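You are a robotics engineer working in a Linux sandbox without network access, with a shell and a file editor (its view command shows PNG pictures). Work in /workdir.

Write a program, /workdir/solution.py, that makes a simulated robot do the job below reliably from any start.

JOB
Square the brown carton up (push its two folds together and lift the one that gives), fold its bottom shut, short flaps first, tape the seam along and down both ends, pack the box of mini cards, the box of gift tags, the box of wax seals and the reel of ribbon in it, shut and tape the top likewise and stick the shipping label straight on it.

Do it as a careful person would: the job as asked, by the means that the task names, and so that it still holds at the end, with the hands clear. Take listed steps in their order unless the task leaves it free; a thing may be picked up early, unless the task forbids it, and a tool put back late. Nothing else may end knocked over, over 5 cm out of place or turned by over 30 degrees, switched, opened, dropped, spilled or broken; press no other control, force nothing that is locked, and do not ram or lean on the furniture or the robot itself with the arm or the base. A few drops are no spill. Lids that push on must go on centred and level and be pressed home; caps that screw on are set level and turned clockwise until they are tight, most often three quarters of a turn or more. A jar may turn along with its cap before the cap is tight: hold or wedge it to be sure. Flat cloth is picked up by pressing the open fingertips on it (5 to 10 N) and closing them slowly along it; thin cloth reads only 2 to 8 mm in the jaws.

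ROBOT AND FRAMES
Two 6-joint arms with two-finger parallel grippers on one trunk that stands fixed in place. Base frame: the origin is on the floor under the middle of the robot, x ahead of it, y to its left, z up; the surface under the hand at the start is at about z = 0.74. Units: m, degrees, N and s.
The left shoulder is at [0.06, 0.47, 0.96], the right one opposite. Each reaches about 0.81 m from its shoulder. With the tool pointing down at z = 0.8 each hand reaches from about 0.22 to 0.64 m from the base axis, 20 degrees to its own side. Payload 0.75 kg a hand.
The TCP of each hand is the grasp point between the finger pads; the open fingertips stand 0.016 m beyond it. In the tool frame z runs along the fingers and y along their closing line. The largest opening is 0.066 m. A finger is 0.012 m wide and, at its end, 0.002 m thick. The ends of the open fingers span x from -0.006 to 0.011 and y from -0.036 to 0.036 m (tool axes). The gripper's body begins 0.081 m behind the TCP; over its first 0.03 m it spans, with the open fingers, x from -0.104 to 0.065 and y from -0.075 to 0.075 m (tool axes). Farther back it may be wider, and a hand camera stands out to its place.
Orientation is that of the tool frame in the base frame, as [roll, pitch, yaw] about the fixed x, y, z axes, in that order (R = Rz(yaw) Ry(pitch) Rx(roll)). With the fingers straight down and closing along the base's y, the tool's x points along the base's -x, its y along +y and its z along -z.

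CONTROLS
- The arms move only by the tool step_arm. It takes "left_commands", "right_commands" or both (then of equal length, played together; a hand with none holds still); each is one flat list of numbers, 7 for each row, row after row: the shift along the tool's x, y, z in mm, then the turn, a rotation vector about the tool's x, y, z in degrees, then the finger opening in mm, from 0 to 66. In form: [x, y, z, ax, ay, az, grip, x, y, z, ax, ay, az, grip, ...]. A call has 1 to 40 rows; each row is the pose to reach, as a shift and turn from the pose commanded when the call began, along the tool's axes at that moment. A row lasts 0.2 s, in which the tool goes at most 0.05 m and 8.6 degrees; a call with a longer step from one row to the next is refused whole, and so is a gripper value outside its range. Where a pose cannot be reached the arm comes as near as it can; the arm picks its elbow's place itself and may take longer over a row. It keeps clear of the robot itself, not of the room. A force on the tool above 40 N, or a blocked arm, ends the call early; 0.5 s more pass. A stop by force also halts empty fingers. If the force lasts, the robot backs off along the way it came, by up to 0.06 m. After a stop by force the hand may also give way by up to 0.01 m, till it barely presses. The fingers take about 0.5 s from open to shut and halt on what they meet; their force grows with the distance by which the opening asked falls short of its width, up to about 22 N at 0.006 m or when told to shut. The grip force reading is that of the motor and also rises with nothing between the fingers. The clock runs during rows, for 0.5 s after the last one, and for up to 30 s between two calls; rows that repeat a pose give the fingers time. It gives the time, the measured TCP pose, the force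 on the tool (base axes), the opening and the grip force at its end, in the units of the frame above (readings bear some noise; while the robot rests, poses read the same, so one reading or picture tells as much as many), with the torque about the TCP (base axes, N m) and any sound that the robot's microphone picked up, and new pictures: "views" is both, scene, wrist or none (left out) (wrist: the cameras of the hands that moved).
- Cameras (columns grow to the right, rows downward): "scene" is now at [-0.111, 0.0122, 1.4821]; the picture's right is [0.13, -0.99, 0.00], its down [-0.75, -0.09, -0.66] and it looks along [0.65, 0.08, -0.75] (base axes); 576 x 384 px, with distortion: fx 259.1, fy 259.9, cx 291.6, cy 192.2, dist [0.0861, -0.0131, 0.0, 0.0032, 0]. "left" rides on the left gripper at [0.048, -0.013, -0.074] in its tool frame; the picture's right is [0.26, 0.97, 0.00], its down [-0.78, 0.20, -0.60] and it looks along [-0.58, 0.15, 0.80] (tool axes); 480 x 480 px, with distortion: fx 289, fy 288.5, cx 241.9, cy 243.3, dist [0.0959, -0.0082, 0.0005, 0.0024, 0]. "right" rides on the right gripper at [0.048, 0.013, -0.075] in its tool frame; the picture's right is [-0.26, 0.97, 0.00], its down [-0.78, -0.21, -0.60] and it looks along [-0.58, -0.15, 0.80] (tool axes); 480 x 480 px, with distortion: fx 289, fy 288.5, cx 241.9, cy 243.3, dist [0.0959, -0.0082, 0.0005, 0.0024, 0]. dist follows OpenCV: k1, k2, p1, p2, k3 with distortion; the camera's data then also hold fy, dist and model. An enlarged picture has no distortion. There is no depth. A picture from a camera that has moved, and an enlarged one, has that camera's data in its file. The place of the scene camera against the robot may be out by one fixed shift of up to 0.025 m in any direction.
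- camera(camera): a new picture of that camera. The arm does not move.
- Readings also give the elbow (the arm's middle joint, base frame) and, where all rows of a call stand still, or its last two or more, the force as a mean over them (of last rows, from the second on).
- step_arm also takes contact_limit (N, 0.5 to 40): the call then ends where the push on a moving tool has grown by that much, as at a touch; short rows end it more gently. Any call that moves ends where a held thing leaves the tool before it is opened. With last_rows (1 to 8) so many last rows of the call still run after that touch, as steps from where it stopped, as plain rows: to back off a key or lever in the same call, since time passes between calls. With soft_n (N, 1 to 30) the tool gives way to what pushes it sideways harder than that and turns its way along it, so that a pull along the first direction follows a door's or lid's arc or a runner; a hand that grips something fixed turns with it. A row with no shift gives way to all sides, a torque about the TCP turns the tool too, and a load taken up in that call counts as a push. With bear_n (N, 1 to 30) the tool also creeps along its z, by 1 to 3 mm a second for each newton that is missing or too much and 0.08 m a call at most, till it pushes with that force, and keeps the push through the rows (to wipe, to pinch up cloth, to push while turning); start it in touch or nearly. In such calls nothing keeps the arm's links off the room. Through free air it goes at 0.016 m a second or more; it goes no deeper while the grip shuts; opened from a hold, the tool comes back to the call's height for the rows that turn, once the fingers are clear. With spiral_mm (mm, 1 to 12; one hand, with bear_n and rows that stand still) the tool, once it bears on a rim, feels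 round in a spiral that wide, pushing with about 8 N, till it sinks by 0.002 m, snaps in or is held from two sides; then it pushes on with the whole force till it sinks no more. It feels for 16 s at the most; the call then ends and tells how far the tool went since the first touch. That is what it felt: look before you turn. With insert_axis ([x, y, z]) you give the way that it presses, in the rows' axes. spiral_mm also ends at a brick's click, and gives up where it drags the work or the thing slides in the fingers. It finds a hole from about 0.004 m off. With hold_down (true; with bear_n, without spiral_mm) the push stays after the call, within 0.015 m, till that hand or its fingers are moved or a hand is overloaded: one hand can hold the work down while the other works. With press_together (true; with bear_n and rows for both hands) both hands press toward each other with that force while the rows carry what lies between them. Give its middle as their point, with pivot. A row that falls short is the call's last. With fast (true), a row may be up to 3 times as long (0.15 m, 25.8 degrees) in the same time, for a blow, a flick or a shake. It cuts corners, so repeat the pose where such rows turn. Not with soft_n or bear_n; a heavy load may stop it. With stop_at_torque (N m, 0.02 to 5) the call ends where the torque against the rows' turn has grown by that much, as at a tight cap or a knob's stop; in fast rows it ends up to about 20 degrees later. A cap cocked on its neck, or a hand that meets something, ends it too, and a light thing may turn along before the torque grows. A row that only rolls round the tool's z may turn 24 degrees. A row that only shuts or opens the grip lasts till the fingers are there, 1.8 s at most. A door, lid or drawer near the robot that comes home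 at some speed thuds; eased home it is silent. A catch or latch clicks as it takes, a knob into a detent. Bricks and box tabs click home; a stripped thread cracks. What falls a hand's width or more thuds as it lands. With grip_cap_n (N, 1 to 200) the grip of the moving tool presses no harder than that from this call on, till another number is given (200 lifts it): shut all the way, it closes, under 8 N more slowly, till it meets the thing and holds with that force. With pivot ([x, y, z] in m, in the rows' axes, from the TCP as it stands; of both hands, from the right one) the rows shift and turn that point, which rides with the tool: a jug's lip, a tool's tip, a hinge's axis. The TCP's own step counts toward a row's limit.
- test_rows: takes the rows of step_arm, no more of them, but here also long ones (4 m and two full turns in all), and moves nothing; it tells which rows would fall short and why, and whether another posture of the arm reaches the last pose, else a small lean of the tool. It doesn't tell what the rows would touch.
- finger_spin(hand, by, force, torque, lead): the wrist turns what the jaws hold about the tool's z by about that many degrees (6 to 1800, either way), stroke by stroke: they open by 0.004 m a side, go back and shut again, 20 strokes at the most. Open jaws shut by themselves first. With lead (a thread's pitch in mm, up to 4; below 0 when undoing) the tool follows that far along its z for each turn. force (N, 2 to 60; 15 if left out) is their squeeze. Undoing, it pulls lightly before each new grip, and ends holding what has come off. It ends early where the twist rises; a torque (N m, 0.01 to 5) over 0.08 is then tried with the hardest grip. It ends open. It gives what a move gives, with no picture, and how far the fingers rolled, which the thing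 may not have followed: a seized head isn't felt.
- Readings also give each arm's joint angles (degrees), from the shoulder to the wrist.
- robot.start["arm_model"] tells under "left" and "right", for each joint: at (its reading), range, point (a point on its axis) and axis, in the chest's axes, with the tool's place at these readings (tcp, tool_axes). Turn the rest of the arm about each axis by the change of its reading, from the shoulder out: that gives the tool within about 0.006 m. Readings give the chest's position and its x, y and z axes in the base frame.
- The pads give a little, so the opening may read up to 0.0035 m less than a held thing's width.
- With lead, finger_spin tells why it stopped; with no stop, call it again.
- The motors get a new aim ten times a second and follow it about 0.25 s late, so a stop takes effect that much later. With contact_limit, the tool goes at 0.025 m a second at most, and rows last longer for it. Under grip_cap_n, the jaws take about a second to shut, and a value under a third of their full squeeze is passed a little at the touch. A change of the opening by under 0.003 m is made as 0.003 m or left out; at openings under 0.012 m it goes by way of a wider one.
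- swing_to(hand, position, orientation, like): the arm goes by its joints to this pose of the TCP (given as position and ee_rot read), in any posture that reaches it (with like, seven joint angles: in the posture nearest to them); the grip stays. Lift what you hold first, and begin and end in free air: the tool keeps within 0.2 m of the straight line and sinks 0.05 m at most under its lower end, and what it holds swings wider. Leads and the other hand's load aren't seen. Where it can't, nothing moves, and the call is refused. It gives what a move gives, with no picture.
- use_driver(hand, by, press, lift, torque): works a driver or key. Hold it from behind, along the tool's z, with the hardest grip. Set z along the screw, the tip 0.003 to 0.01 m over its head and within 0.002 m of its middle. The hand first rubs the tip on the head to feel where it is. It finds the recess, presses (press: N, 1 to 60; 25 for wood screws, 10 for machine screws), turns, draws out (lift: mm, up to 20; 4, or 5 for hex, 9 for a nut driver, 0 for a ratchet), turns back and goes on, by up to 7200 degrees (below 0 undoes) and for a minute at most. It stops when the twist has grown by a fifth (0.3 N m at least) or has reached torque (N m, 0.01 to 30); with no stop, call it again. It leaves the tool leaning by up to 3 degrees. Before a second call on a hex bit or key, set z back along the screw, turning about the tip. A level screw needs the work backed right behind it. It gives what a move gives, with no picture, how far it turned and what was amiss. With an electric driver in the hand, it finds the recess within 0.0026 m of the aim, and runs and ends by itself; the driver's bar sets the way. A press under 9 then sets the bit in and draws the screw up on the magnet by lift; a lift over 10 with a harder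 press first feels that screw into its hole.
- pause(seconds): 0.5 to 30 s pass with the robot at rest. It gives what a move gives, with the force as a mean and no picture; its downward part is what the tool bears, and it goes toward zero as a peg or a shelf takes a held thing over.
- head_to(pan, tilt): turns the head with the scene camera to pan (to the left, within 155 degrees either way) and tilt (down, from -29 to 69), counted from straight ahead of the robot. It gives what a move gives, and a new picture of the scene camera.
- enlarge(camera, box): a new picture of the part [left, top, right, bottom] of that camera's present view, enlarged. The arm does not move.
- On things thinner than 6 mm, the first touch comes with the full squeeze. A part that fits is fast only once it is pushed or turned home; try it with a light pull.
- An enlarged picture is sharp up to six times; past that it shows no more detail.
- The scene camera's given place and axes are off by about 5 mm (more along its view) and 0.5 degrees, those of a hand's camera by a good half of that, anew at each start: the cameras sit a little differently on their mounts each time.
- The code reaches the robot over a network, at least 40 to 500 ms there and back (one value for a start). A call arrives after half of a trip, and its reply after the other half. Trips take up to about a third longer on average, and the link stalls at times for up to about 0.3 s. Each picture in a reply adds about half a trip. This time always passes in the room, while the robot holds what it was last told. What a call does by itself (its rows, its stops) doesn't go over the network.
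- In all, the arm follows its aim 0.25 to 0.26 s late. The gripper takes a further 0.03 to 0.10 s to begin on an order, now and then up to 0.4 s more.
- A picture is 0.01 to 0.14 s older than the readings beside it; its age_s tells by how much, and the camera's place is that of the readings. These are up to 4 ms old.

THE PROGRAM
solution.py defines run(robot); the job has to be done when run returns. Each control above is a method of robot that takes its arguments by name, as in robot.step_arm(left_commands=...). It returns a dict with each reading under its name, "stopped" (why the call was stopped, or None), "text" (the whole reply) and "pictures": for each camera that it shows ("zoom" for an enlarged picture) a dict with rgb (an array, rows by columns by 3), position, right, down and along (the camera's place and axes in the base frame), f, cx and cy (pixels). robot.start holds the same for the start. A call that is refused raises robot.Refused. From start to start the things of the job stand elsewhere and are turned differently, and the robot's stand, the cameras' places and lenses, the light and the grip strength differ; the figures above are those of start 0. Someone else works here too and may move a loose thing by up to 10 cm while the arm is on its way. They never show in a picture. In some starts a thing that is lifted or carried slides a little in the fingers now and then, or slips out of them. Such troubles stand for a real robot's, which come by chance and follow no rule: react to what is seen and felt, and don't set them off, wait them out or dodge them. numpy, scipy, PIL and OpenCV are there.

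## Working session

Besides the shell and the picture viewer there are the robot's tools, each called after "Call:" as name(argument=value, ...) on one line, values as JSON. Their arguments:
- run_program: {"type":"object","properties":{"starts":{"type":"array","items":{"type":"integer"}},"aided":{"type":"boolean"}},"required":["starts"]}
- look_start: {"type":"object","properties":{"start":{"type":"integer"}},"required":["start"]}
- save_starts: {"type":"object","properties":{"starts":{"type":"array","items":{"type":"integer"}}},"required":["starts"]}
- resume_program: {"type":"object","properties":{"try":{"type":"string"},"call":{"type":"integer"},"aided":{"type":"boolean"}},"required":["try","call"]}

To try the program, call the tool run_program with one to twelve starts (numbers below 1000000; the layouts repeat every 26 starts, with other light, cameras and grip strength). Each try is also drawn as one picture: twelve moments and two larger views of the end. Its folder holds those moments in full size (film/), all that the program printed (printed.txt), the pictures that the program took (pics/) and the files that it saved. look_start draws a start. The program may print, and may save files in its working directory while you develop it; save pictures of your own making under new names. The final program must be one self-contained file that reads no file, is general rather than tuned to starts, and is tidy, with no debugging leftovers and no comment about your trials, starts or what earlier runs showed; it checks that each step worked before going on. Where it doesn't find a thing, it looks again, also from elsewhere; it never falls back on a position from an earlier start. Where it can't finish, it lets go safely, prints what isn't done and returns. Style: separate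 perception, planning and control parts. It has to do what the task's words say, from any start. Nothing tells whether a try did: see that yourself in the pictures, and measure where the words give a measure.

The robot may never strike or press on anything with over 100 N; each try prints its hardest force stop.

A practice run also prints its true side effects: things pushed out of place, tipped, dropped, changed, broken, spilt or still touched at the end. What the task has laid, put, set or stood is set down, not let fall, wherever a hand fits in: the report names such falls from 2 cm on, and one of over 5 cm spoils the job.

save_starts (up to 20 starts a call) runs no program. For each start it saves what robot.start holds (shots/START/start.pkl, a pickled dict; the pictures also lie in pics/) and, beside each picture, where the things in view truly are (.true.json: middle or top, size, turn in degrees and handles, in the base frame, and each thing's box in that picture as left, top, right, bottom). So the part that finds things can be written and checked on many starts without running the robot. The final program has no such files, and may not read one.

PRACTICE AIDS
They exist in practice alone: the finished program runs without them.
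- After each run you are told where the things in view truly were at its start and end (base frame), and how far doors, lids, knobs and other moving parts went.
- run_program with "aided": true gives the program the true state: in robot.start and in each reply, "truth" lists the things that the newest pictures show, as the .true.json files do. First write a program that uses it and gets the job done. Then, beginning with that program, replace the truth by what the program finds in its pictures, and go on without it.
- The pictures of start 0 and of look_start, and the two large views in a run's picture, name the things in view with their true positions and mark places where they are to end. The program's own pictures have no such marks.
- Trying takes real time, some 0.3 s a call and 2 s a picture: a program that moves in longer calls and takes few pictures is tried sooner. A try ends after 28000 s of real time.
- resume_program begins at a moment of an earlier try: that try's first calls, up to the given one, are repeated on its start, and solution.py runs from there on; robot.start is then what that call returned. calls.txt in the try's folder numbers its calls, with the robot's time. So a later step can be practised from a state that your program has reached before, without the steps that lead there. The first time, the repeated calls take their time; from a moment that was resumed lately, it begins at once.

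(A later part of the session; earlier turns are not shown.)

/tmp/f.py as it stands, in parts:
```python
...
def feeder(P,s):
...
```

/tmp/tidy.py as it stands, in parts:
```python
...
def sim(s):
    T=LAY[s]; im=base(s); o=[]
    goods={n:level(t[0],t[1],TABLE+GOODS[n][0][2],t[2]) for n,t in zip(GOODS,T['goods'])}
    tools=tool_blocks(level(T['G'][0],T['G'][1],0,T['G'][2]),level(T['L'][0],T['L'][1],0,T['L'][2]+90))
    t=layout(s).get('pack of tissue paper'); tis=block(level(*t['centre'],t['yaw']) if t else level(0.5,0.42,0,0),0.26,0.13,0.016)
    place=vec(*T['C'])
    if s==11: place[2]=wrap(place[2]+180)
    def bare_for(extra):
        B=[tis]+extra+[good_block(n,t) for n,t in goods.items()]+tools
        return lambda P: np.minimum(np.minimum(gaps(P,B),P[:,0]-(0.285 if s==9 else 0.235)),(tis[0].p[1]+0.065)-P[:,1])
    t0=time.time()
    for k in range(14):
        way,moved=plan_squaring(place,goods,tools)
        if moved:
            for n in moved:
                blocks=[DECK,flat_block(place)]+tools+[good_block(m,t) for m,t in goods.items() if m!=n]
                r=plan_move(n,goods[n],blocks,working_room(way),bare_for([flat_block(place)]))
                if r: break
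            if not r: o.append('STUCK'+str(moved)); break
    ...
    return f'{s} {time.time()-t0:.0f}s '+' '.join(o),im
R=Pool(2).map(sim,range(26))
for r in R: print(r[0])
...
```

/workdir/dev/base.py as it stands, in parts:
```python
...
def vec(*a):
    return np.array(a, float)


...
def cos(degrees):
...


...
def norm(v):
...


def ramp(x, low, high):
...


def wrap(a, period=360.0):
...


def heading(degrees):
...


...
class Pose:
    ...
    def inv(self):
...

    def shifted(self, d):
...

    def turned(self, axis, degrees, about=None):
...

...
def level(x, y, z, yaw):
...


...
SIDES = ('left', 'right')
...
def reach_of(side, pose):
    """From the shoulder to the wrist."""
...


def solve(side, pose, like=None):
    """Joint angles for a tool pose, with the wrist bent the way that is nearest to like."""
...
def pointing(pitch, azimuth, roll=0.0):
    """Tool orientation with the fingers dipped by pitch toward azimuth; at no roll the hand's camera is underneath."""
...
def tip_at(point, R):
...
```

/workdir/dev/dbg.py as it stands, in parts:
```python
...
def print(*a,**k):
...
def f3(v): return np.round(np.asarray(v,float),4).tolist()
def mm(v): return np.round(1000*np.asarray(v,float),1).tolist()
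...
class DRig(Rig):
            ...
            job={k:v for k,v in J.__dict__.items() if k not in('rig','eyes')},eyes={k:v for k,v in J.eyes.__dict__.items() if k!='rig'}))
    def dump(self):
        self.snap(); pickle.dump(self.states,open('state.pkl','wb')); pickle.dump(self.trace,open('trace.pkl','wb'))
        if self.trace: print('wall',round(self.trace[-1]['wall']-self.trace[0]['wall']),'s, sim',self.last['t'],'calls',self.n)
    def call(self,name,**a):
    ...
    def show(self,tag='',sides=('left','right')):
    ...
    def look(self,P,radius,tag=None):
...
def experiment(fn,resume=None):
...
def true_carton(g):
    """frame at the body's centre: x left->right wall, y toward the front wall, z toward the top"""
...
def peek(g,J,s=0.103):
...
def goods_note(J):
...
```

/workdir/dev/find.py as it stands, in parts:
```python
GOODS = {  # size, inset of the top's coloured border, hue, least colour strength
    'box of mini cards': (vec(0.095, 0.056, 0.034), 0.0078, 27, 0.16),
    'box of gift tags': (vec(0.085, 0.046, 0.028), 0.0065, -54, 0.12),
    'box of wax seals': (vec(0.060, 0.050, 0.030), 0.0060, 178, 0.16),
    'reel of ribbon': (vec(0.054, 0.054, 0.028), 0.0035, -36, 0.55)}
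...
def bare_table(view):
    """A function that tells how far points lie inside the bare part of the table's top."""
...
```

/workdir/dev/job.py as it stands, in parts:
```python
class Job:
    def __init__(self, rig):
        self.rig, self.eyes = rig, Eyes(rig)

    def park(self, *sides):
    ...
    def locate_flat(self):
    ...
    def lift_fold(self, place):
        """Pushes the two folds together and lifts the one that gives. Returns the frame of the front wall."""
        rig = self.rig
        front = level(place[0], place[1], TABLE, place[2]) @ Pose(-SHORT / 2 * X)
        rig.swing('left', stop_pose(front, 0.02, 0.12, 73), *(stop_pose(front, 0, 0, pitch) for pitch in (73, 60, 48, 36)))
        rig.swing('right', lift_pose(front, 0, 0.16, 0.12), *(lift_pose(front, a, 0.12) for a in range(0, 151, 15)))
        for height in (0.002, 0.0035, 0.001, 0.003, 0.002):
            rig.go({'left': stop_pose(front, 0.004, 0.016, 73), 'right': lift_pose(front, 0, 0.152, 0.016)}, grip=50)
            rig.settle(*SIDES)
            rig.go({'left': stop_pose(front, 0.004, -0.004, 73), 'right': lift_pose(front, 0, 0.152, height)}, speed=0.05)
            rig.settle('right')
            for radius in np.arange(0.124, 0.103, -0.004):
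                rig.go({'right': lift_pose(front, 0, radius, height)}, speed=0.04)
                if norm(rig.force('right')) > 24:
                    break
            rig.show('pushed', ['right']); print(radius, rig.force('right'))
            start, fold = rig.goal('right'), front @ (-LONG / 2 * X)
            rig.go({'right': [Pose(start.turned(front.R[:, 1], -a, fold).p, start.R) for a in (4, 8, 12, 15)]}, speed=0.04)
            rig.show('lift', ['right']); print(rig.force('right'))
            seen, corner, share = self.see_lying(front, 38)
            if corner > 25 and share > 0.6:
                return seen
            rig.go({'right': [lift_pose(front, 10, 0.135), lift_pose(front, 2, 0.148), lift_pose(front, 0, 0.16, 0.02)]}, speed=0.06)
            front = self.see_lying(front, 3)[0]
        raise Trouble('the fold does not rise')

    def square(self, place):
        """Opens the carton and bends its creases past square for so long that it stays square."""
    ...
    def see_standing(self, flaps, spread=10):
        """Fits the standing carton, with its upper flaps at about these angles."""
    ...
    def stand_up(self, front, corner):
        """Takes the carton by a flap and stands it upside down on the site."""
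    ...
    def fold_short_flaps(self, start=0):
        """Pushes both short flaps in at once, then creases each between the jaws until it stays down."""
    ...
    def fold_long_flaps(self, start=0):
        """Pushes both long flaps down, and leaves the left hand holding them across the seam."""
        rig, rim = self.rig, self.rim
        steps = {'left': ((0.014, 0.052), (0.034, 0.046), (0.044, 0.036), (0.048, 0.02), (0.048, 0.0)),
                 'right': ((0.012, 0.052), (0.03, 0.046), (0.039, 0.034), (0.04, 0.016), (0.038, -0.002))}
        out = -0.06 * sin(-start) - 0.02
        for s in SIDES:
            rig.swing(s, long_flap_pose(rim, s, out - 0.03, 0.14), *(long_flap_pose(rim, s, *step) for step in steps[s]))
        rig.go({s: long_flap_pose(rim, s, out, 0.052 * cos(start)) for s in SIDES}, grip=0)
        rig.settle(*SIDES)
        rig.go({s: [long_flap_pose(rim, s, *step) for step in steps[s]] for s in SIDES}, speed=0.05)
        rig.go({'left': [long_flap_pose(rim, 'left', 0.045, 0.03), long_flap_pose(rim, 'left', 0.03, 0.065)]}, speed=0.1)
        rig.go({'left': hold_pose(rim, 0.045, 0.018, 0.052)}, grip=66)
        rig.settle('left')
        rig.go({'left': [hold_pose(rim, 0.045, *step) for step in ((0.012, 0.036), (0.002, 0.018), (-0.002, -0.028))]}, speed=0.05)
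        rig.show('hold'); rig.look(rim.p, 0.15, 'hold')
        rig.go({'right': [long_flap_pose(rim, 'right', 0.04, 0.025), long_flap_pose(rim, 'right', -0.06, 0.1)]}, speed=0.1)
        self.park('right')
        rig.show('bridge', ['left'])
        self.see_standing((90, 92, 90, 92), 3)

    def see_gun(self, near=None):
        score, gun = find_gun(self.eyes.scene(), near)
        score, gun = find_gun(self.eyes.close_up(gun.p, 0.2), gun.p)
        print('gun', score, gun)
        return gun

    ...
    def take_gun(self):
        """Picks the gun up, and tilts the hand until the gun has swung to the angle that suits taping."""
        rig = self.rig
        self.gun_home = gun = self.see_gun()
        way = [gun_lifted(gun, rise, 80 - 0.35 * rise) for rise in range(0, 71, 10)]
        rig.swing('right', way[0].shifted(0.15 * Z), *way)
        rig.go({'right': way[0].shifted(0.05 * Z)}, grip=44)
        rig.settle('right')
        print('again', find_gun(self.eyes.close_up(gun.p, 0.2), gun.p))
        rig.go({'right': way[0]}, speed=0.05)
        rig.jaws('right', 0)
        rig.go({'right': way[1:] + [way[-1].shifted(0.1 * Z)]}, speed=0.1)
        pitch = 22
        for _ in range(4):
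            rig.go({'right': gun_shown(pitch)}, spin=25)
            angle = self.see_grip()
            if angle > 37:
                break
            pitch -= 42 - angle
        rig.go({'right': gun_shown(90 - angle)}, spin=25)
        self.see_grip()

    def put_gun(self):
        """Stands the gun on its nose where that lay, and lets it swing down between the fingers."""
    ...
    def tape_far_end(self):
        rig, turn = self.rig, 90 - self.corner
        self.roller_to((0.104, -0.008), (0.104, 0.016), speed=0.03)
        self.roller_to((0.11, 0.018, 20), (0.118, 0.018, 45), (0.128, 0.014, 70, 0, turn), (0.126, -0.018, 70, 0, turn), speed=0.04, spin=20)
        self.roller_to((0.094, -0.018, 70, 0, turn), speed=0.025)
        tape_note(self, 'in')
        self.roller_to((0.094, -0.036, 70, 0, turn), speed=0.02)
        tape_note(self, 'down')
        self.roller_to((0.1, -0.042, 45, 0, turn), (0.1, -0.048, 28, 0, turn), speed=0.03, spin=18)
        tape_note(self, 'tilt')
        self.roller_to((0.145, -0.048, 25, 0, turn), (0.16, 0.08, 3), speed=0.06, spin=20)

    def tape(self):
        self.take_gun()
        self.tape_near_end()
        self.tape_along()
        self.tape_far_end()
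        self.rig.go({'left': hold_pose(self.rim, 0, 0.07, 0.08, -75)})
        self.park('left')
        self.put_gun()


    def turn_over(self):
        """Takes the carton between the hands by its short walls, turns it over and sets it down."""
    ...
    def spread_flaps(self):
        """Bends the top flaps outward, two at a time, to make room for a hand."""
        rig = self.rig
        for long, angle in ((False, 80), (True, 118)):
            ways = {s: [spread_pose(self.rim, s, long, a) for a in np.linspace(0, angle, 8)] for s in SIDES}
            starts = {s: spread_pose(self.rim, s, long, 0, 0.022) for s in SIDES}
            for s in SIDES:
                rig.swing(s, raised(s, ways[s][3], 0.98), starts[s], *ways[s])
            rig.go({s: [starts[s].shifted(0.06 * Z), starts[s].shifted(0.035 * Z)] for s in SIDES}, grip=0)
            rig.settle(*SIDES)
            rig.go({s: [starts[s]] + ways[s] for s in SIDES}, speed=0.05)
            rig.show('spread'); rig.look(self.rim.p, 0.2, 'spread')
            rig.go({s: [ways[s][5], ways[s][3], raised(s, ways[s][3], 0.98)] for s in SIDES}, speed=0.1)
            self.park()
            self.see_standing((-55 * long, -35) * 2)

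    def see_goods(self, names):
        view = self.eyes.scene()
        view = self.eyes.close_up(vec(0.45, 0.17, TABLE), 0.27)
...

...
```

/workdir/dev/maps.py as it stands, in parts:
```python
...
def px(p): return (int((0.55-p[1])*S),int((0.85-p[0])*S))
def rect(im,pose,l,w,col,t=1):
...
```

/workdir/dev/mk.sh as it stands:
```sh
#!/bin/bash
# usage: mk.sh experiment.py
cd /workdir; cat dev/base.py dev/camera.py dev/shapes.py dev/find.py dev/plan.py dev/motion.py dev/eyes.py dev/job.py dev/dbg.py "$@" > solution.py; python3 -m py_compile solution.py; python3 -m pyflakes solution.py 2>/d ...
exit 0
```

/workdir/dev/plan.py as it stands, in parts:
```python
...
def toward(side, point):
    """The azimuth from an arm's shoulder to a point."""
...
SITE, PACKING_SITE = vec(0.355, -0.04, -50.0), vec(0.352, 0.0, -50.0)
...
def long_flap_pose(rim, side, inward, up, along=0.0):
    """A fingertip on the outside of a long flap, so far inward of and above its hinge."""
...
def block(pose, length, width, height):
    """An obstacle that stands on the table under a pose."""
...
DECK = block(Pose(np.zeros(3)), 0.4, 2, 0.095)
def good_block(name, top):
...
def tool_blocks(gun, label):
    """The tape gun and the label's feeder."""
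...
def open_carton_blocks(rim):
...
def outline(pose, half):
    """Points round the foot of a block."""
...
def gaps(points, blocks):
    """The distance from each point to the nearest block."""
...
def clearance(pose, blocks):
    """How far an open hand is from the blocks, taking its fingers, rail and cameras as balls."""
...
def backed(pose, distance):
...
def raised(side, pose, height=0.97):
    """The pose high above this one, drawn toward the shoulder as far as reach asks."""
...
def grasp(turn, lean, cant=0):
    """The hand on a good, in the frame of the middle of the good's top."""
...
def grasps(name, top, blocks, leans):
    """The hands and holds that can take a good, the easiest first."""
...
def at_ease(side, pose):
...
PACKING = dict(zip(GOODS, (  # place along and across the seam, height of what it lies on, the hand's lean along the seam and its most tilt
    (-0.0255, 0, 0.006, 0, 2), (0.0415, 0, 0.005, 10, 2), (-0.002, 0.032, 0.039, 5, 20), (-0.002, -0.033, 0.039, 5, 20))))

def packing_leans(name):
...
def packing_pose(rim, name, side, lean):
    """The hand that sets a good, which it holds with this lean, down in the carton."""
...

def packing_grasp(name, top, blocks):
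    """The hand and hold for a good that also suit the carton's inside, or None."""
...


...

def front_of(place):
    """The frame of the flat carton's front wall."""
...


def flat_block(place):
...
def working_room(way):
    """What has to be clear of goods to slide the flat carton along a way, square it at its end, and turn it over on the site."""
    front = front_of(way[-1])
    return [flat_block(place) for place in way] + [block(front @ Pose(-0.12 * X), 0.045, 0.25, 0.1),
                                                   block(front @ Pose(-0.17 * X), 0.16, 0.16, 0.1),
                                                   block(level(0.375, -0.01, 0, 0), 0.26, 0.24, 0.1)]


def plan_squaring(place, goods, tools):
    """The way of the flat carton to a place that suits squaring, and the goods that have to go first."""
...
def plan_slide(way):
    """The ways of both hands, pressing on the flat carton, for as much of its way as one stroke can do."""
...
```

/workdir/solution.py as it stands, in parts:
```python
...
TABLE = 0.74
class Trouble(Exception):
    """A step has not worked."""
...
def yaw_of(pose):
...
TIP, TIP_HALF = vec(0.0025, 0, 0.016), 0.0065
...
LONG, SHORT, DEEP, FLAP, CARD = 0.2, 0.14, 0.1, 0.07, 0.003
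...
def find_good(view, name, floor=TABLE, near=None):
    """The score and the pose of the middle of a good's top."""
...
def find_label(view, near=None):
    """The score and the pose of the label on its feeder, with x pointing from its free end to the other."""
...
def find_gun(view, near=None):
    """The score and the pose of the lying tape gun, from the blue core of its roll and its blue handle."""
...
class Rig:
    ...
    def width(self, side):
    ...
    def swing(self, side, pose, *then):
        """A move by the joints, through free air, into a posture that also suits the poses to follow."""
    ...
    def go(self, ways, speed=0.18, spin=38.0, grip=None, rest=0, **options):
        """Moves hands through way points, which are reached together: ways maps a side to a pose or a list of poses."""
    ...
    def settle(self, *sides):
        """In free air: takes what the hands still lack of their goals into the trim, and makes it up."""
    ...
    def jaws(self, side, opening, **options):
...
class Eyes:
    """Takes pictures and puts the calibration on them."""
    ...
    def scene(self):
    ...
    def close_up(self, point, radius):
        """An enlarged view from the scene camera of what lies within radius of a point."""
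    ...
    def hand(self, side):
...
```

View /workdir/out/m.png

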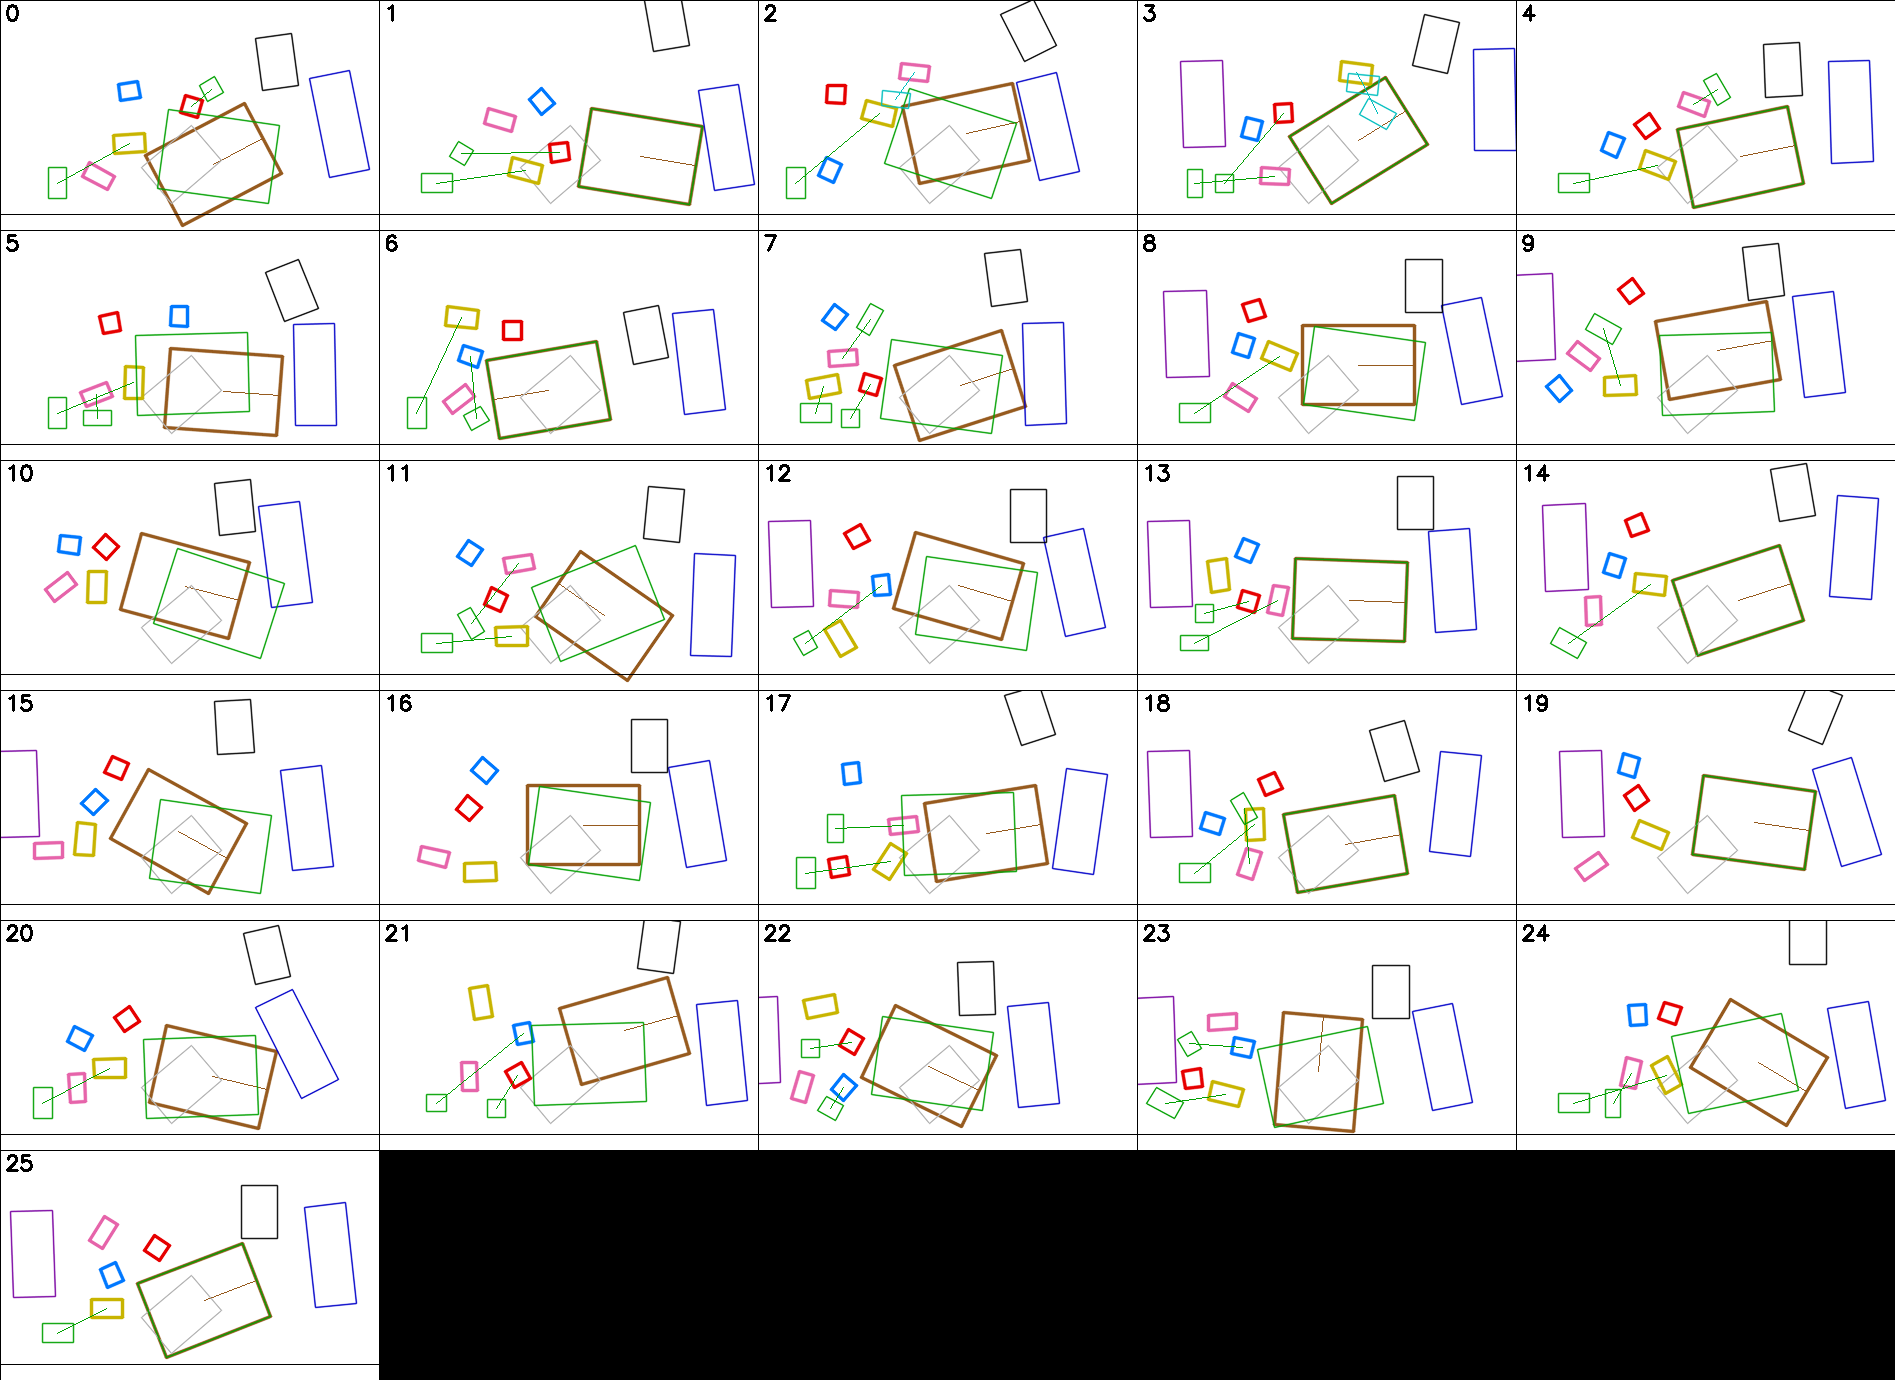

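```bash
cd /workdir; python3 - <<'E'
p=open('dev/plan.py').read()
a=p.index('def packing_grasp'); b=p.index('def front_of')
p=p[:a]+'''def packing_grasp(name, top, blocks, rim=level(*PACKING_SITE[:2], 0, PACKING_SITE[2])):
    """The hand and hold for a good that also suit the carton's inside, or None."""
    return next(grasps(name, top, blocks + open_carton_blocks(rim), packing_leans(name)), None)


def pressing(side, points):
    """The shut fingertips along these points, as steep as reach allows; or None."""
    for pitch in range(65, 34, -5):
        way = [tip_at(point, pointing(pitch, toward(side, points[0]))) for point in points]
        if max(norm(reach_of(side, pose)) for pose in way) < 0.575:
            return way
    return None


class Errand:
    """Plans how a good gets out of a room and to a place from which it can be packed."""

    def __init__(self, name, top, blocks, room, bare):
        self.name, self.top, self.blocks, self.room, self.bare = name, top, blocks, room, bare
        self.holds = list(grasps(name, top, blocks, range(2, 45, 6)))

    def foot(self, top):
        return outline(*good_block(self.name, top))

    def outside(self, top):
        return gaps(self.foot(top), self.room).min() > 0.018

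    def packable(self, top):
        return self.outside(top) and packing_grasp(self.name, top, [b for b in self.blocks if b[1][2] > 0.02]) is not None

    def graspable(self, top):
        return not self.holds and next(grasps(self.name, top, self.blocks, range(2, 27, 6)), None) is not None

    def carry(self, wanted):
        """A hand, its hold and its pose for setting the good down on a wanted place; or None."""
        spots = []
        for x, y, turn in itertools.product(np.arange(0.25, 0.61, 0.015), np.arange(-0.3, 0.5, 0.015), range(-90, 90, 30)) if self.holds else ():
            spot = level(x, y, self.top.p[2], turn)
            if self.bare(self.foot(spot)).min() > 0.008 and self.outside(spot):
                near = gaps(self.foot(spot), self.blocks).min()
                spots += [(0.5 * ramp(near, 0.035, 0.012) + norm(spot.p[:2] - (0.28, 0.42)), spot)] * int(near > 0.012)
        for _, spot in sorted(spots, key=lambda spot: spot[0])[:400]:
            ends = [(side, hold, spot.turned(Z, turn) @ grasp(*hold)) for side, hold in self.holds[:24] for turn in (0, 180)]
            end = next(((side, hold, pose) for side, hold, pose in ends if norm(reach_of(side, pose)) < 0.58 and abs(solve(side, pose)[5]) < 110
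                        and clearance(pose, self.blocks) > 0.005 and at_ease(side, pose)), None)
            if end and wanted(spot):
                return end
        return None

    def drag(self, wanted):
        """A hand and its way for dragging the good by its top to a wanted place; or None."""
        for length, azimuth, side in itertools.product((0.04, 0.07, 0.1, 0.14, 0.19), range(0, 360, 15), SIDES):
            tops = [self.top.shifted(d * heading(azimuth)) for d in np.linspace(0, length, 6)]
            way = pressing(side, [top.p for top in tops]) if cos(azimuth - toward(side, self.top.p)) < 0.3 else None
            if way and min(gaps(self.foot(top), self.blocks).min() for top in tops[1:]) > 0.005 and tops[-1].p[0] < 0.63 \\
                    and self.bare(tops[-1].p[None]) + (length < 0.1) > 0.02 and min(clearance(pose, self.blocks) for pose in way) > -0.01 \\
                    and wanted(tops[-1]) and wanted(tops[-2]):
                return side, way
        return None

    def plan(self):
        """The kind of the next move and its particulars, or None."""
        ways = [('carry', self.packable), ('drag', self.packable), ('drag', self.graspable)]
        if not self.outside(self.top):
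            ways += [('carry', self.outside), ('drag', self.outside)]
        return next(((kind, move) for kind, wanted in ways for move in [getattr(self, kind)(wanted)] if move), None)


'''+p[b:]
p=p.replace('''block(front @ Pose(-0.12 * X), 0.045, 0.25, 0.1),
                                                   block(front @ Pose(-0.17 * X), 0.16, 0.16, 0.1),''','''block(front @ Pose(-0.12 * X), 0.045, 0.25, 0.1),
                                                   block(front @ Pose(-0.14 * X), 0.08, 0.11, 0.1), block(front @ Pose(vec(-0.18, -0.01, 0)), 0.16, 0.06, 0.1),''')
open('dev/plan.py','w').write(p)
t=open('/tmp/tidy.py').read()
a=t.index('    t0=time.time()'); b=t.index('R=Pool')
t=t[:a]+'''    def do(n,r,col):
        kind,m=r
        new=m[2]@grasp(*m[1]).inv() if kind=='carry' else goods[n].shifted(m[1][-1].p-m[1][0].p)
        o.append(f"{kind}-{n.split()[-1]}-{m[0][0]}{m[1][1] if kind=='carry' else ''}")
        cv2.line(im,px(goods[n].p),px(new.p),col); goods[n]=new; rect(im,new,*GOODS[n][0][:2],col)
    t0=time.time(); left=set()
    for k in range(14):
        way,moved=plan_squaring(place,goods,tools)
        hard=[n for n in goods if n not in moved and n not in left and not packing_grasp(n,goods[n],tools+[DECK])]; r=None
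        for n in sorted(moved,key=lambda n:-goods[n].p[1])+hard:
            blocks=[DECK,flat_block(place)]+tools+[good_block(m,t) for m,t in goods.items() if m!=n]
            r=Errand(n,goods[n],blocks,working_room(way),bare_for([flat_block(place)])).plan()
            if r: break
            left.add(n)
        if r: do(n,r,(0,160,0))
        elif moved: o.append('STUCK'+str(moved)); break
        elif len(way)>1:
            w=plan_slide(way); n=len(w['left']) if w['left'] and w['right'] else 0
            if not n: o.append('NOSLIDE'); break
            place=way[n-1].copy(); place[2]=wrap(place[2]); o.append(f'slide{np.round(place,2).tolist()}')
        else: break
    rect(im,level(place[0],place[1],0,place[2]),0.34,0.24,(0,160,0),1)
    o.append('|'); carton=open_carton_blocks(level(0.352,0,0,-50))
    for n in list(GOODS):
        for k in range(4):
            blocks=[DECK]+tools+[good_block(m,t) for m,t in goods.items() if m!=n]
            r=packing_grasp(n,goods[n],blocks)
            if r: o.append(f'{r[0][0]}{r[1][1]}'); goods.pop(n); break
            r=Errand(n,goods[n],blocks+carton,carton,bare_for(carton)).plan()
            if not r: o.append('STUCK '+n); goods.pop(n); break
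            do(n,r,(0,190,190))
    return f'{s} {time.time()-t0:.0f}s '+' '.join(o),im
'''+t[b:]
t=t.replace("else level(0.5,0.42,0,0)","else level(0.5,{0:.41,6:.46,7:.51,16:.47}.get(s,max(0.38,max(g[1] for g in T['goods'])+0.12)),0,0)")
t=t.replace("range(26))","[int(a) for a in sys.argv[1:]] or range(26),1)")
open('/tmp/tidy.py','w').write(t)
E
OMP_NUM_THREADS=1 timeout 570 python3 /tmp/tidy.py
```

```text
0 27s carry-cards-l2 carry-ribbon-r26 slide[0.42, -0.09, -88.0] | l2 l2 l20 r2
1 27s carry-cards-l2 drag-seals-l carry-ribbon-l8 slide[0.42, -0.11, -78.0] | l2 l2 l8 l2
2 12s carry-cards-l2 drag-tags-l slide[0.38, -0.03, -98.0] | l2 l2 l2 l2
3 32s carry-tags-l2 carry-ribbon-l8 drag-cards-r slide[0.42, -0.09, -78.0] | drag-cards-r r14 l2 l-10 l2
4 18s carry-cards-l2 drag-tags-l | l2 l2 l2 l32
5 13s carry-cards-l2 drag-seals-l slide[0.38, -0.09, -108.0] | l2 l2 l32 l8
6 23s carry-tags-l2 carry-seals-l2 carry-ribbon-l8 slide[0.41, 0.03, 138.0] slide[0.45, 0.03, -179.25] slide[0.42, 0.02, -125.81] slide[0.42, 0.02, -108.0] | l2 l2 l2 l2
7 13s carry-tags-l2 carry-ribbon-l2 slide[0.42, -0.01, -108.0] | l2 l2 l2 l2
8 13s carry-cards-l2 slide[0.42, -0.14, -88.0] | l2 l-4 l2 l20
9 4s slide[0.45, -0.06, -98.0] | l-10 l2 l2 l32
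10 4s slide[0.38, -0.06, -88.0] | l2 l2 l2 l8
11 19s carry-cards-l2 carry-tags-l2 slide[0.42, -0.11, -108.0] | l2 l2 l2 l-10
12 5s slide[0.38, -0.09, -88.0] | l2 l2 l-10 l14
13 17s carry-ribbon-l2 carry-tags-l2 | l2 l2 l8 l2
14 11s carry-cards-l2 | l2 l2 l2 l32
15 4s slide[0.42, -0.01, -68.0] | l2 l2 l2 l20
16 5s slide[0.42, -0.06, -88.0] | l-4 l2 l2 l2
17 19s carry-cards-l2 carry-tags-l2 slide[0.42, -0.06, -88.0] | l2 l2 l8 l2
18 13s carry-tags-l2 slide[0.38, -0.09, -78.0] | l-10 l2 l2 l14
19 13s carry-cards-l2 slide[0.42, -0.09, -88.0] | l8 l2 l20 l2
20 9s carry-cards-l2 slide[0.38, -0.06, -88.0] | l2 l2 l2 l8
21 24s carry-ribbon-l2 carry-seals-l8 slide[0.42, -0.11, -78.0] | l14 l2 l2 l2
22 8s carry-seals-l2 slide[0.38, -0.01, -98.0] | l2 l2 l2 l2
23 11s carry-seals-l2 slide[0.42, -0.0, -51.5] slide[0.38, -0.03, -98.0] | l2 l2 l2 l2
24 13s carry-cards-l2 slide[0.42, -0.11, -68.0] | l2 l14 l8 l32
25 10s carry-cards-l2 | l2 l8 l2 l32
```

```bash
cd /workdir; grep -n '^def \|^class ' dev/plan.py | cut -c1-110; ls runs | tail -2
cp /tmp/tidy.py dev/tidy_test.py
```

```text
5:def parked(side):
9:def toward(side, point):
14:def camera_on(side, point, R, distance):
19:def calibration_poses(side, middle, count=8):
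38:def stop_pose(front, back, lift, pitch):
44:def lift_pose(front, angle, radius, lift=0.0):
50:def flap_pinch(carton, back, bend):
57:def standing_up(start, site):
68:def short_flap_pose(rim, side, angle, radius=0.052, gap=0.004):
75:def pliers_pose(rim, side, up):
82:def long_flap_pose(rim, side, inward, up, along=0.0):
88:def gun_pose(rim, along, up, lean=3.0, across=0.0, turn=0.0, cant=0.0):
95:def hold_pose(rim, along, across, up, turn=-62):
103:def gun_lifted(gun, rise, pitch, held=vec(-0.068, HANDLE[1], -0.011)):
109:def gun_shown(pitch):
117:def turning_over(start, site):
126:def turning_pose(carton, side, gap):
136:def spread_pose(rim, side, long, angle, gap=0.005, radius=0.05):
144:def block(pose, length, width, height):
152:def good_block(name, top):
156:def tool_blocks(gun, label):
162:def open_carton_blocks(rim):
166:def outline(pose, half):
172:def gaps(points, blocks):
177:def clearance(pose, blocks):
185:def comfort(side, *poses):
190:def backed(pose, distance):
194:def raised(side, pose, height=0.97):
201:def grasp(turn, lean, cant=0):
206:def grasps(name, top, blocks, leans):
219:def at_ease(side, pose):
227:def packing_leans(name):
231:def packing_pose(rim, name, side, lean):
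244:def packing_grasp(name, top, blocks, rim=level(*PACKING_SITE[:2], 0, PACKING_SITE[2])):
249:def pressing(side, points):
258:class Errand:
312:def front_of(place):
317:def flat_block(place):
321:def working_room(way):
329:def plan_squaring(place, goods, tools):
353:def plan_slide(way):
081_start16
082_start16
```

```bash
cd /workdir; python3 - <<'E'
p=open('dev/plan.py').read()
p=p.replace("way = [tip_at(point, pointing(pitch, toward(side, points[0]))) for point in points]","R = pointing(pitch, toward(side, points[0]))\n        way = [tip_at(point - TIP_HALF * R[:, 0], R) for point in points]")
p=p.replace("(-0.0255, 0, 0.006, 0, 2), (0.0415, 0, 0.005, 10, 2)","(-0.024, 0, 0.006, 0, 2), (0.0395, 0, 0.005, 10, 2)")
p+='''

def label_pinch(label, along, up):
    """The right hand, with one finger over the other, at the label on its feeder."""
    return label @ tip_at(vec(along, 0, up), pointing(22, 0, 90))


LABEL_PLACE = -0.034


def label_pose(rim, along, up):
    """The right hand that lays the label on the nearer long flap."""
    return rim @ tip_at(vec(along, LABEL_PLACE, up + CARD), pointing(25, 180, 90))


def dab_pose(rim, along, up):
    """The left fingertips on the label."""
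    return rim @ tip_at(vec(along, LABEL_PLACE, up + CARD + 0.003), pointing(60, -10))
'''
open('dev/plan.py','w').write(p)
j=open('dev/job.py').read()
j=j.replace("        front = level(place[0], place[1], TABLE, place[2]) @ Pose(-SHORT / 2 * X)\n","        front = front_of(place)\n")
a=j.index('    def see_goods')
j=j[:a]+'''    def see_label(self):
        score, label = find_label(self.eyes.scene())
        score, label = find_label(self.eyes.close_up(label.p, 0.12), label.p)
        print('label', round(float(score), 2), f3(label.p[:2]), round(yaw_of(label), 1))
        return label

    def see_goods(self):
        """Finds the goods that are not packed yet, and the bare table between them."""
        self.bare = bare_table(self.eyes.scene())
        view = self.eyes.close_up(vec(0.45, 0.15, TABLE), 0.28)
        found = {name: find_good(view, name) for name in self.goods}
        print(f'#{self.rig.n} goods', [(round(float(score), 2), f3(top.p[:2]), round(yaw_of(top))) for score, top in found.values()])
        for name, (score, top) in found.items():
            if score < 0.45:
                raise Trouble('the %s is not to be seen' % name)
            self.goods[name] = top

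    def obstacles(self, name):
        return [DECK] + self.tools + [good_block(other, top) for other, top in self.goods.items() if other != name]

    def take_good(self, name, side, hold):
        """Tells whether the good was where it had been seen, and is in the hand now."""
        rig, top = self.rig, self.goods[name]
        pose = top @ grasp(*hold)
        rig.swing(side, raised(side, backed(pose, 0.07)), pose)
        rig.go({side: backed(pose, 0.07)}, grip=66)
        rig.settle(side)
        score, seen = find_good(self.eyes.hand(side), name, near=top.p)
        turn = wrap(yaw_of(seen) - yaw_of(top), 180)
        print(f'#{rig.n} hand', name, side, hold, round(float(score), 2), mm(seen.p - top.p), round(turn, 1))
        if score > 0.3 and norm(seen.p - top.p) < 0.015 and abs(turn) < 10:
            pose = level(*seen.p, yaw_of(top) + turn) @ grasp(*hold)
            rig.go({side: backed(pose, 0.028)}, speed=0.1)
            rig.settle(side)
            rig.go({side: pose}, speed=0.05)
            rig.jaws(side, 0)
            print('   width', rig.width(side))
            if abs(rig.width(side) + 0.002 - GOODS[name][0][1]) > 0.005:
                rig.jaws(side, 66)
        rig.go({side: [backed(pose, 0.06), raised(side, backed(pose, 0.06))]}, speed=0.12)
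        return rig.grip[side] == 0

    def set_down(self, side, pose, height):
        """Lowers what the hand holds from a height to its place, and lets go."""
        rig, over = self.rig, raised(side, pose, height)
        rig.swing(side, raised(side, pose), over, pose)
        rig.go({side: over}, speed=0.1)
        rig.settle(side)
        rig.go({side: pose}, speed=0.06)
        rig.jaws(side, 1000 * rig.width(side) + 9)
        rig.go({side: [backed(pose, 0.03), over, raised(side, pose)]}, speed=0.1)

    def drag(self, ways):
        """Presses the shut fingertips on something and takes it along."""
        rig = self.rig
        for s, way in ways.items():
            rig.swing(s, raised(s, way[0]), *way)
        rig.go({s: way[0].shifted(0.02 * Z) for s, way in ways.items()}, grip=0)
        rig.settle(*ways)
        rig.go({s: [pose.shifted(-0.009 * Z) for pose in way] for s, way in ways.items()}, speed=0.05)
        rig.show('dragged', ways)
        rig.go({s: [way[-1].shifted(0.03 * Z), raised(s, way[-1])] for s, way in ways.items()}, speed=0.12)

    def shift_good(self, name, carton, room):
        """Makes the next move that brings a good out of a room and within easy reach. Tells whether there was one."""
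        errand = Errand(name, self.goods[name], self.obstacles(name) + carton, room, self.bare).plan()
        if errand:
            kind, (side, *move) = errand
            print(f'#{self.rig.n}', kind, name, side, f3((move[1] if kind == 'carry' else move[0][-1]).p))
            if kind == 'drag':
                self.drag({side: move[0]})
            elif self.take_good(name, side, move[0]):
                self.set_down(side, move[1].shifted(0.001 * Z), 0.81)
            self.park()
        return bool(errand)

    def make_room(self):
        """Moves goods out of the way, and slides the flat carton to where both hands can work on it. Returns that place."""
        self.goods, stuck = dict.fromkeys(GOODS), set()
        self.tools = tool_blocks(self.see_gun(), self.see_label())
        for _ in range(16):
            place = self.locate_flat()[0]
            self.see_goods()
            way, in_way = plan_squaring(place, self.goods, self.tools)
            print(f'#{self.rig.n} flat', f3(place), '->', f3(way[-1]), in_way)
            awkward = [name for name, top in self.goods.items() if name not in stuck and not packing_grasp(name, top, [DECK] + self.tools)]
            for name in sorted(in_way, key=lambda name: -self.goods[name].p[1]) + awkward:
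                if self.shift_good(name, [flat_block(place)], working_room(way)):
                    break
                stuck.add(name)
            else:
                if len(way) == 1:
                    return place
                self.drag(plan_slide(way))
        raise Trouble('no room could be made for the carton')

    def pack(self):
        for name in GOODS:
            for _ in range(6):
                self.see_goods()
                choice = packing_grasp(name, self.goods[name], self.obstacles(name), self.rim)
                if choice is None:
                    carton = open_carton_blocks(self.rim)
                    if not self.shift_good(name, carton, carton):
                        raise Trouble('the %s is out of reach' % name)
                elif self.take_good(name, *choice):
                    self.set_down(choice[0], packing_pose(self.rim, name, choice[0], choice[1][1]), 0.9)
                    del self.goods[name]
                    break
                self.park()
            else:
                raise Trouble('the %s could not be taken' % name)
            self.park()
            self.see_standing(self.flaps)
        goods_note(self)

    def stick_label(self):
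        rig, label = self.rig, self.see_label()
        self.see_standing((90, 92, 90, 92), 3)
        rim = self.rim
        way = [label_pinch(label, -0.15, 0.13).toward(label_pose(rim, 0.05, 0.12), t) for t in np.linspace(0, 1, 7)]
        rig.swing('right', label_pinch(label, -0.12, 0.12), label_pinch(label, -0.03, 0), *way, label_pose(rim, 0.03, 0))
        rig.go({'right': label_pinch(label, -0.08, 0.012)}, grip=24)
        rig.settle('right')
        rig.go({'right': label_pinch(label, -0.03, -0.003)}, speed=0.05)
        rig.jaws('right', 0)
        rig.go({'right': [label_pinch(label, -0.07, 0.01), label_pinch(label, -0.13, 0.04)]}, speed=0.04)
        rig.go({'right': way + [label_pose(rim, 0.014, 0.07)]}, speed=0.12)
        rig.settle('right')
        label_note(self, 'hover')
        rig.swing('left', dab_pose(rim, -0.07, 0.1), dab_pose(rim, 0.04, 0))
        rig.go({'left': dab_pose(rim, -0.06, 0.03)}, grip=36)
        rig.settle('left')
        rig.go({'right': [label_pose(rim, *step) for step in ((0.014, 0.045), (0.022, 0.032), (0.027, 0.018))]}, speed=0.04)
        self.dab(-0.04)
        rig.go({'right': label_pose(rim, 0.03, 0.006)}, speed=0.05)
        rig.go({'left': [dab_pose(rim, -0.01, 0.018), dab_pose(rim, -0.01, -0.008)]}, speed=0.05)
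        rig.jaws('right', 8)
        rig.go({'right': label_pose(rim, 0.07, 0.01)}, speed=0.03)
        rig.go({'right': label_pose(rim, 0.13, 0.08), 'left': dab_pose(rim, -0.01, 0.018)}, speed=0.1)
        self.park('right')
        self.dab(*np.linspace(-0.04, 0.04, 5))
        rig.jaws('left', 4)
        self.dab(*np.linspace(0.04, -0.04, 5))
        rig.go({'left': dab_pose(rim, -0.06, 0.1)})
        self.park()
        label_note(self, 'end')

    def dab(self, *places):
        self.rig.go({'left': [dab_pose(self.rim, along, up) for along in places for up in (0.012, -0.009, -0.009, 0.012)]}, speed=0.06)

    def steps(self):
        return [('calibrate', self.calibrate),
                ('square', lambda: self.stand_up(*self.square(self.make_room()))),
                ('short', self.fold_short_flaps), ('long', self.fold_long_flaps), ('tape', self.tape), ('turn', self.turn_over),
                ('spread', self.spread_flaps), ('pack', self.pack), ('short2', lambda: self.fold_short_flaps(-30)),
                ('long2', lambda: self.fold_long_flaps(-52)), ('tape2', self.tape), ('label', self.stick_label)]
'''
j=j.replace('''        rig.go({s: [long_flap_pose(rim, s, *step) for step in steps[s]] for s in SIDES}, speed=0.05)
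''','''        rig.go({s: [long_flap_pose(rim, s, *step) for step in steps[s]] for s in SIDES}, speed=0.05)
        self.see_standing((85, 92, 85, 92), 8)
        if norm(self.rim.p - rim.p) > 0.005:
            rim = self.rim
            rig.go({s: [long_flap_pose(rim, s, *step) for step in steps[s][2:]] for s in SIDES}, speed=0.05)
''')
j=j.replace("rig.show('hold'); rig.look(rim.p, 0.15, 'hold')","rig.show('hold')")
j=j.replace("        rig.show('bridge', ['left'])\n","")
j=j.replace("rig, turn = self.rig, 90 - self.corner","rig, turn = self.rig, 92.5 - self.corner")
j=j.replace("        pitch = 22\n","        pitch = 19\n").replace("if angle > 37:","if angle > 39:").replace("pitch -= 42 - angle","pitch -= 43 - angle")
j=j.replace("        self.gun_home = gun = self.see_gun()\n","        gun = self.see_gun()\n        if self.gun_home is None or norm(gun.p - self.gun_home.p) > 0.03:\n            self.gun_home = gun\n")
j=j.replace("self.rig, self.eyes = rig, Eyes(rig)","self.rig, self.eyes, self.gun_home = rig, Eyes(rig), None")
j=j.replace("        self.put_gun()\n","        self.put_gun()\n        peek(self.rig, self)\n        self.see_standing((90, 92, 90, 92), 3)\n")
j=j.replace("            rig.show('spread'); rig.look(self.rim.p, 0.2, 'spread')\n","")
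j=j.replace("        print('again', find_gun(self.eyes.close_up(gun.p, 0.2), gun.p))\n","        again = find_gun(self.eyes.close_up(gun.p, 0.2), gun.p); print('again', round(float(again[0]), 2), mm(again[1].p - gun.p))\n")
j=j.replace("print('gun', score, gun)","print('gun', round(float(score), 2), f3(gun.p[:2]), round(yaw_of(gun), 1))")
open('dev/job.py','w').write(j)
d=open('dev/dbg.py').read()
d+='''
def label_note(J,tag=''):
    g=J.rig; g.look(J.rim.p,0.14)
    t=g.fresh.get('shipping label')
    try:
        C,w=true_carton(g); top=level(*C.p[:2],J.rim.p[2]+CARD,yaw_of(C))
        print(f'#{g.n}',tag,'label in top',mm(top.inv()@np.array(t['centre'])),'yaw',round(wrap(t['yaw']+90-yaw_of(C),180),1),'tilt',t['tilt'],t['foot_top_z'])
    except Exception as e: print(f'#{g.n}',tag,'label: no truth')
def whole(g,J,first=None,last=None):
    steps=J.steps(); names=[n for n,_ in steps]
    for name,step in steps[names.index(first) if first else 0:names.index(last)+1 if last else None]:
        print(f'=== {name} from call {g.n} t={g.last["t"]}'); step(); g.dump(False)
'''
d=d.replace("def dump(self):","def dump(self,say=True):").replace("if self.trace: print('wall'","if self.trace and say: print('wall'")
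open('dev/dbg.py','w').write(d)
E
cat > exp/w.py <<'E'
run=experiment(whole)
E
dev/mk.sh exp/w.py; python3 -m pyflakes solution.py | head
```

```text
python3.13: No module named pyflakes
```

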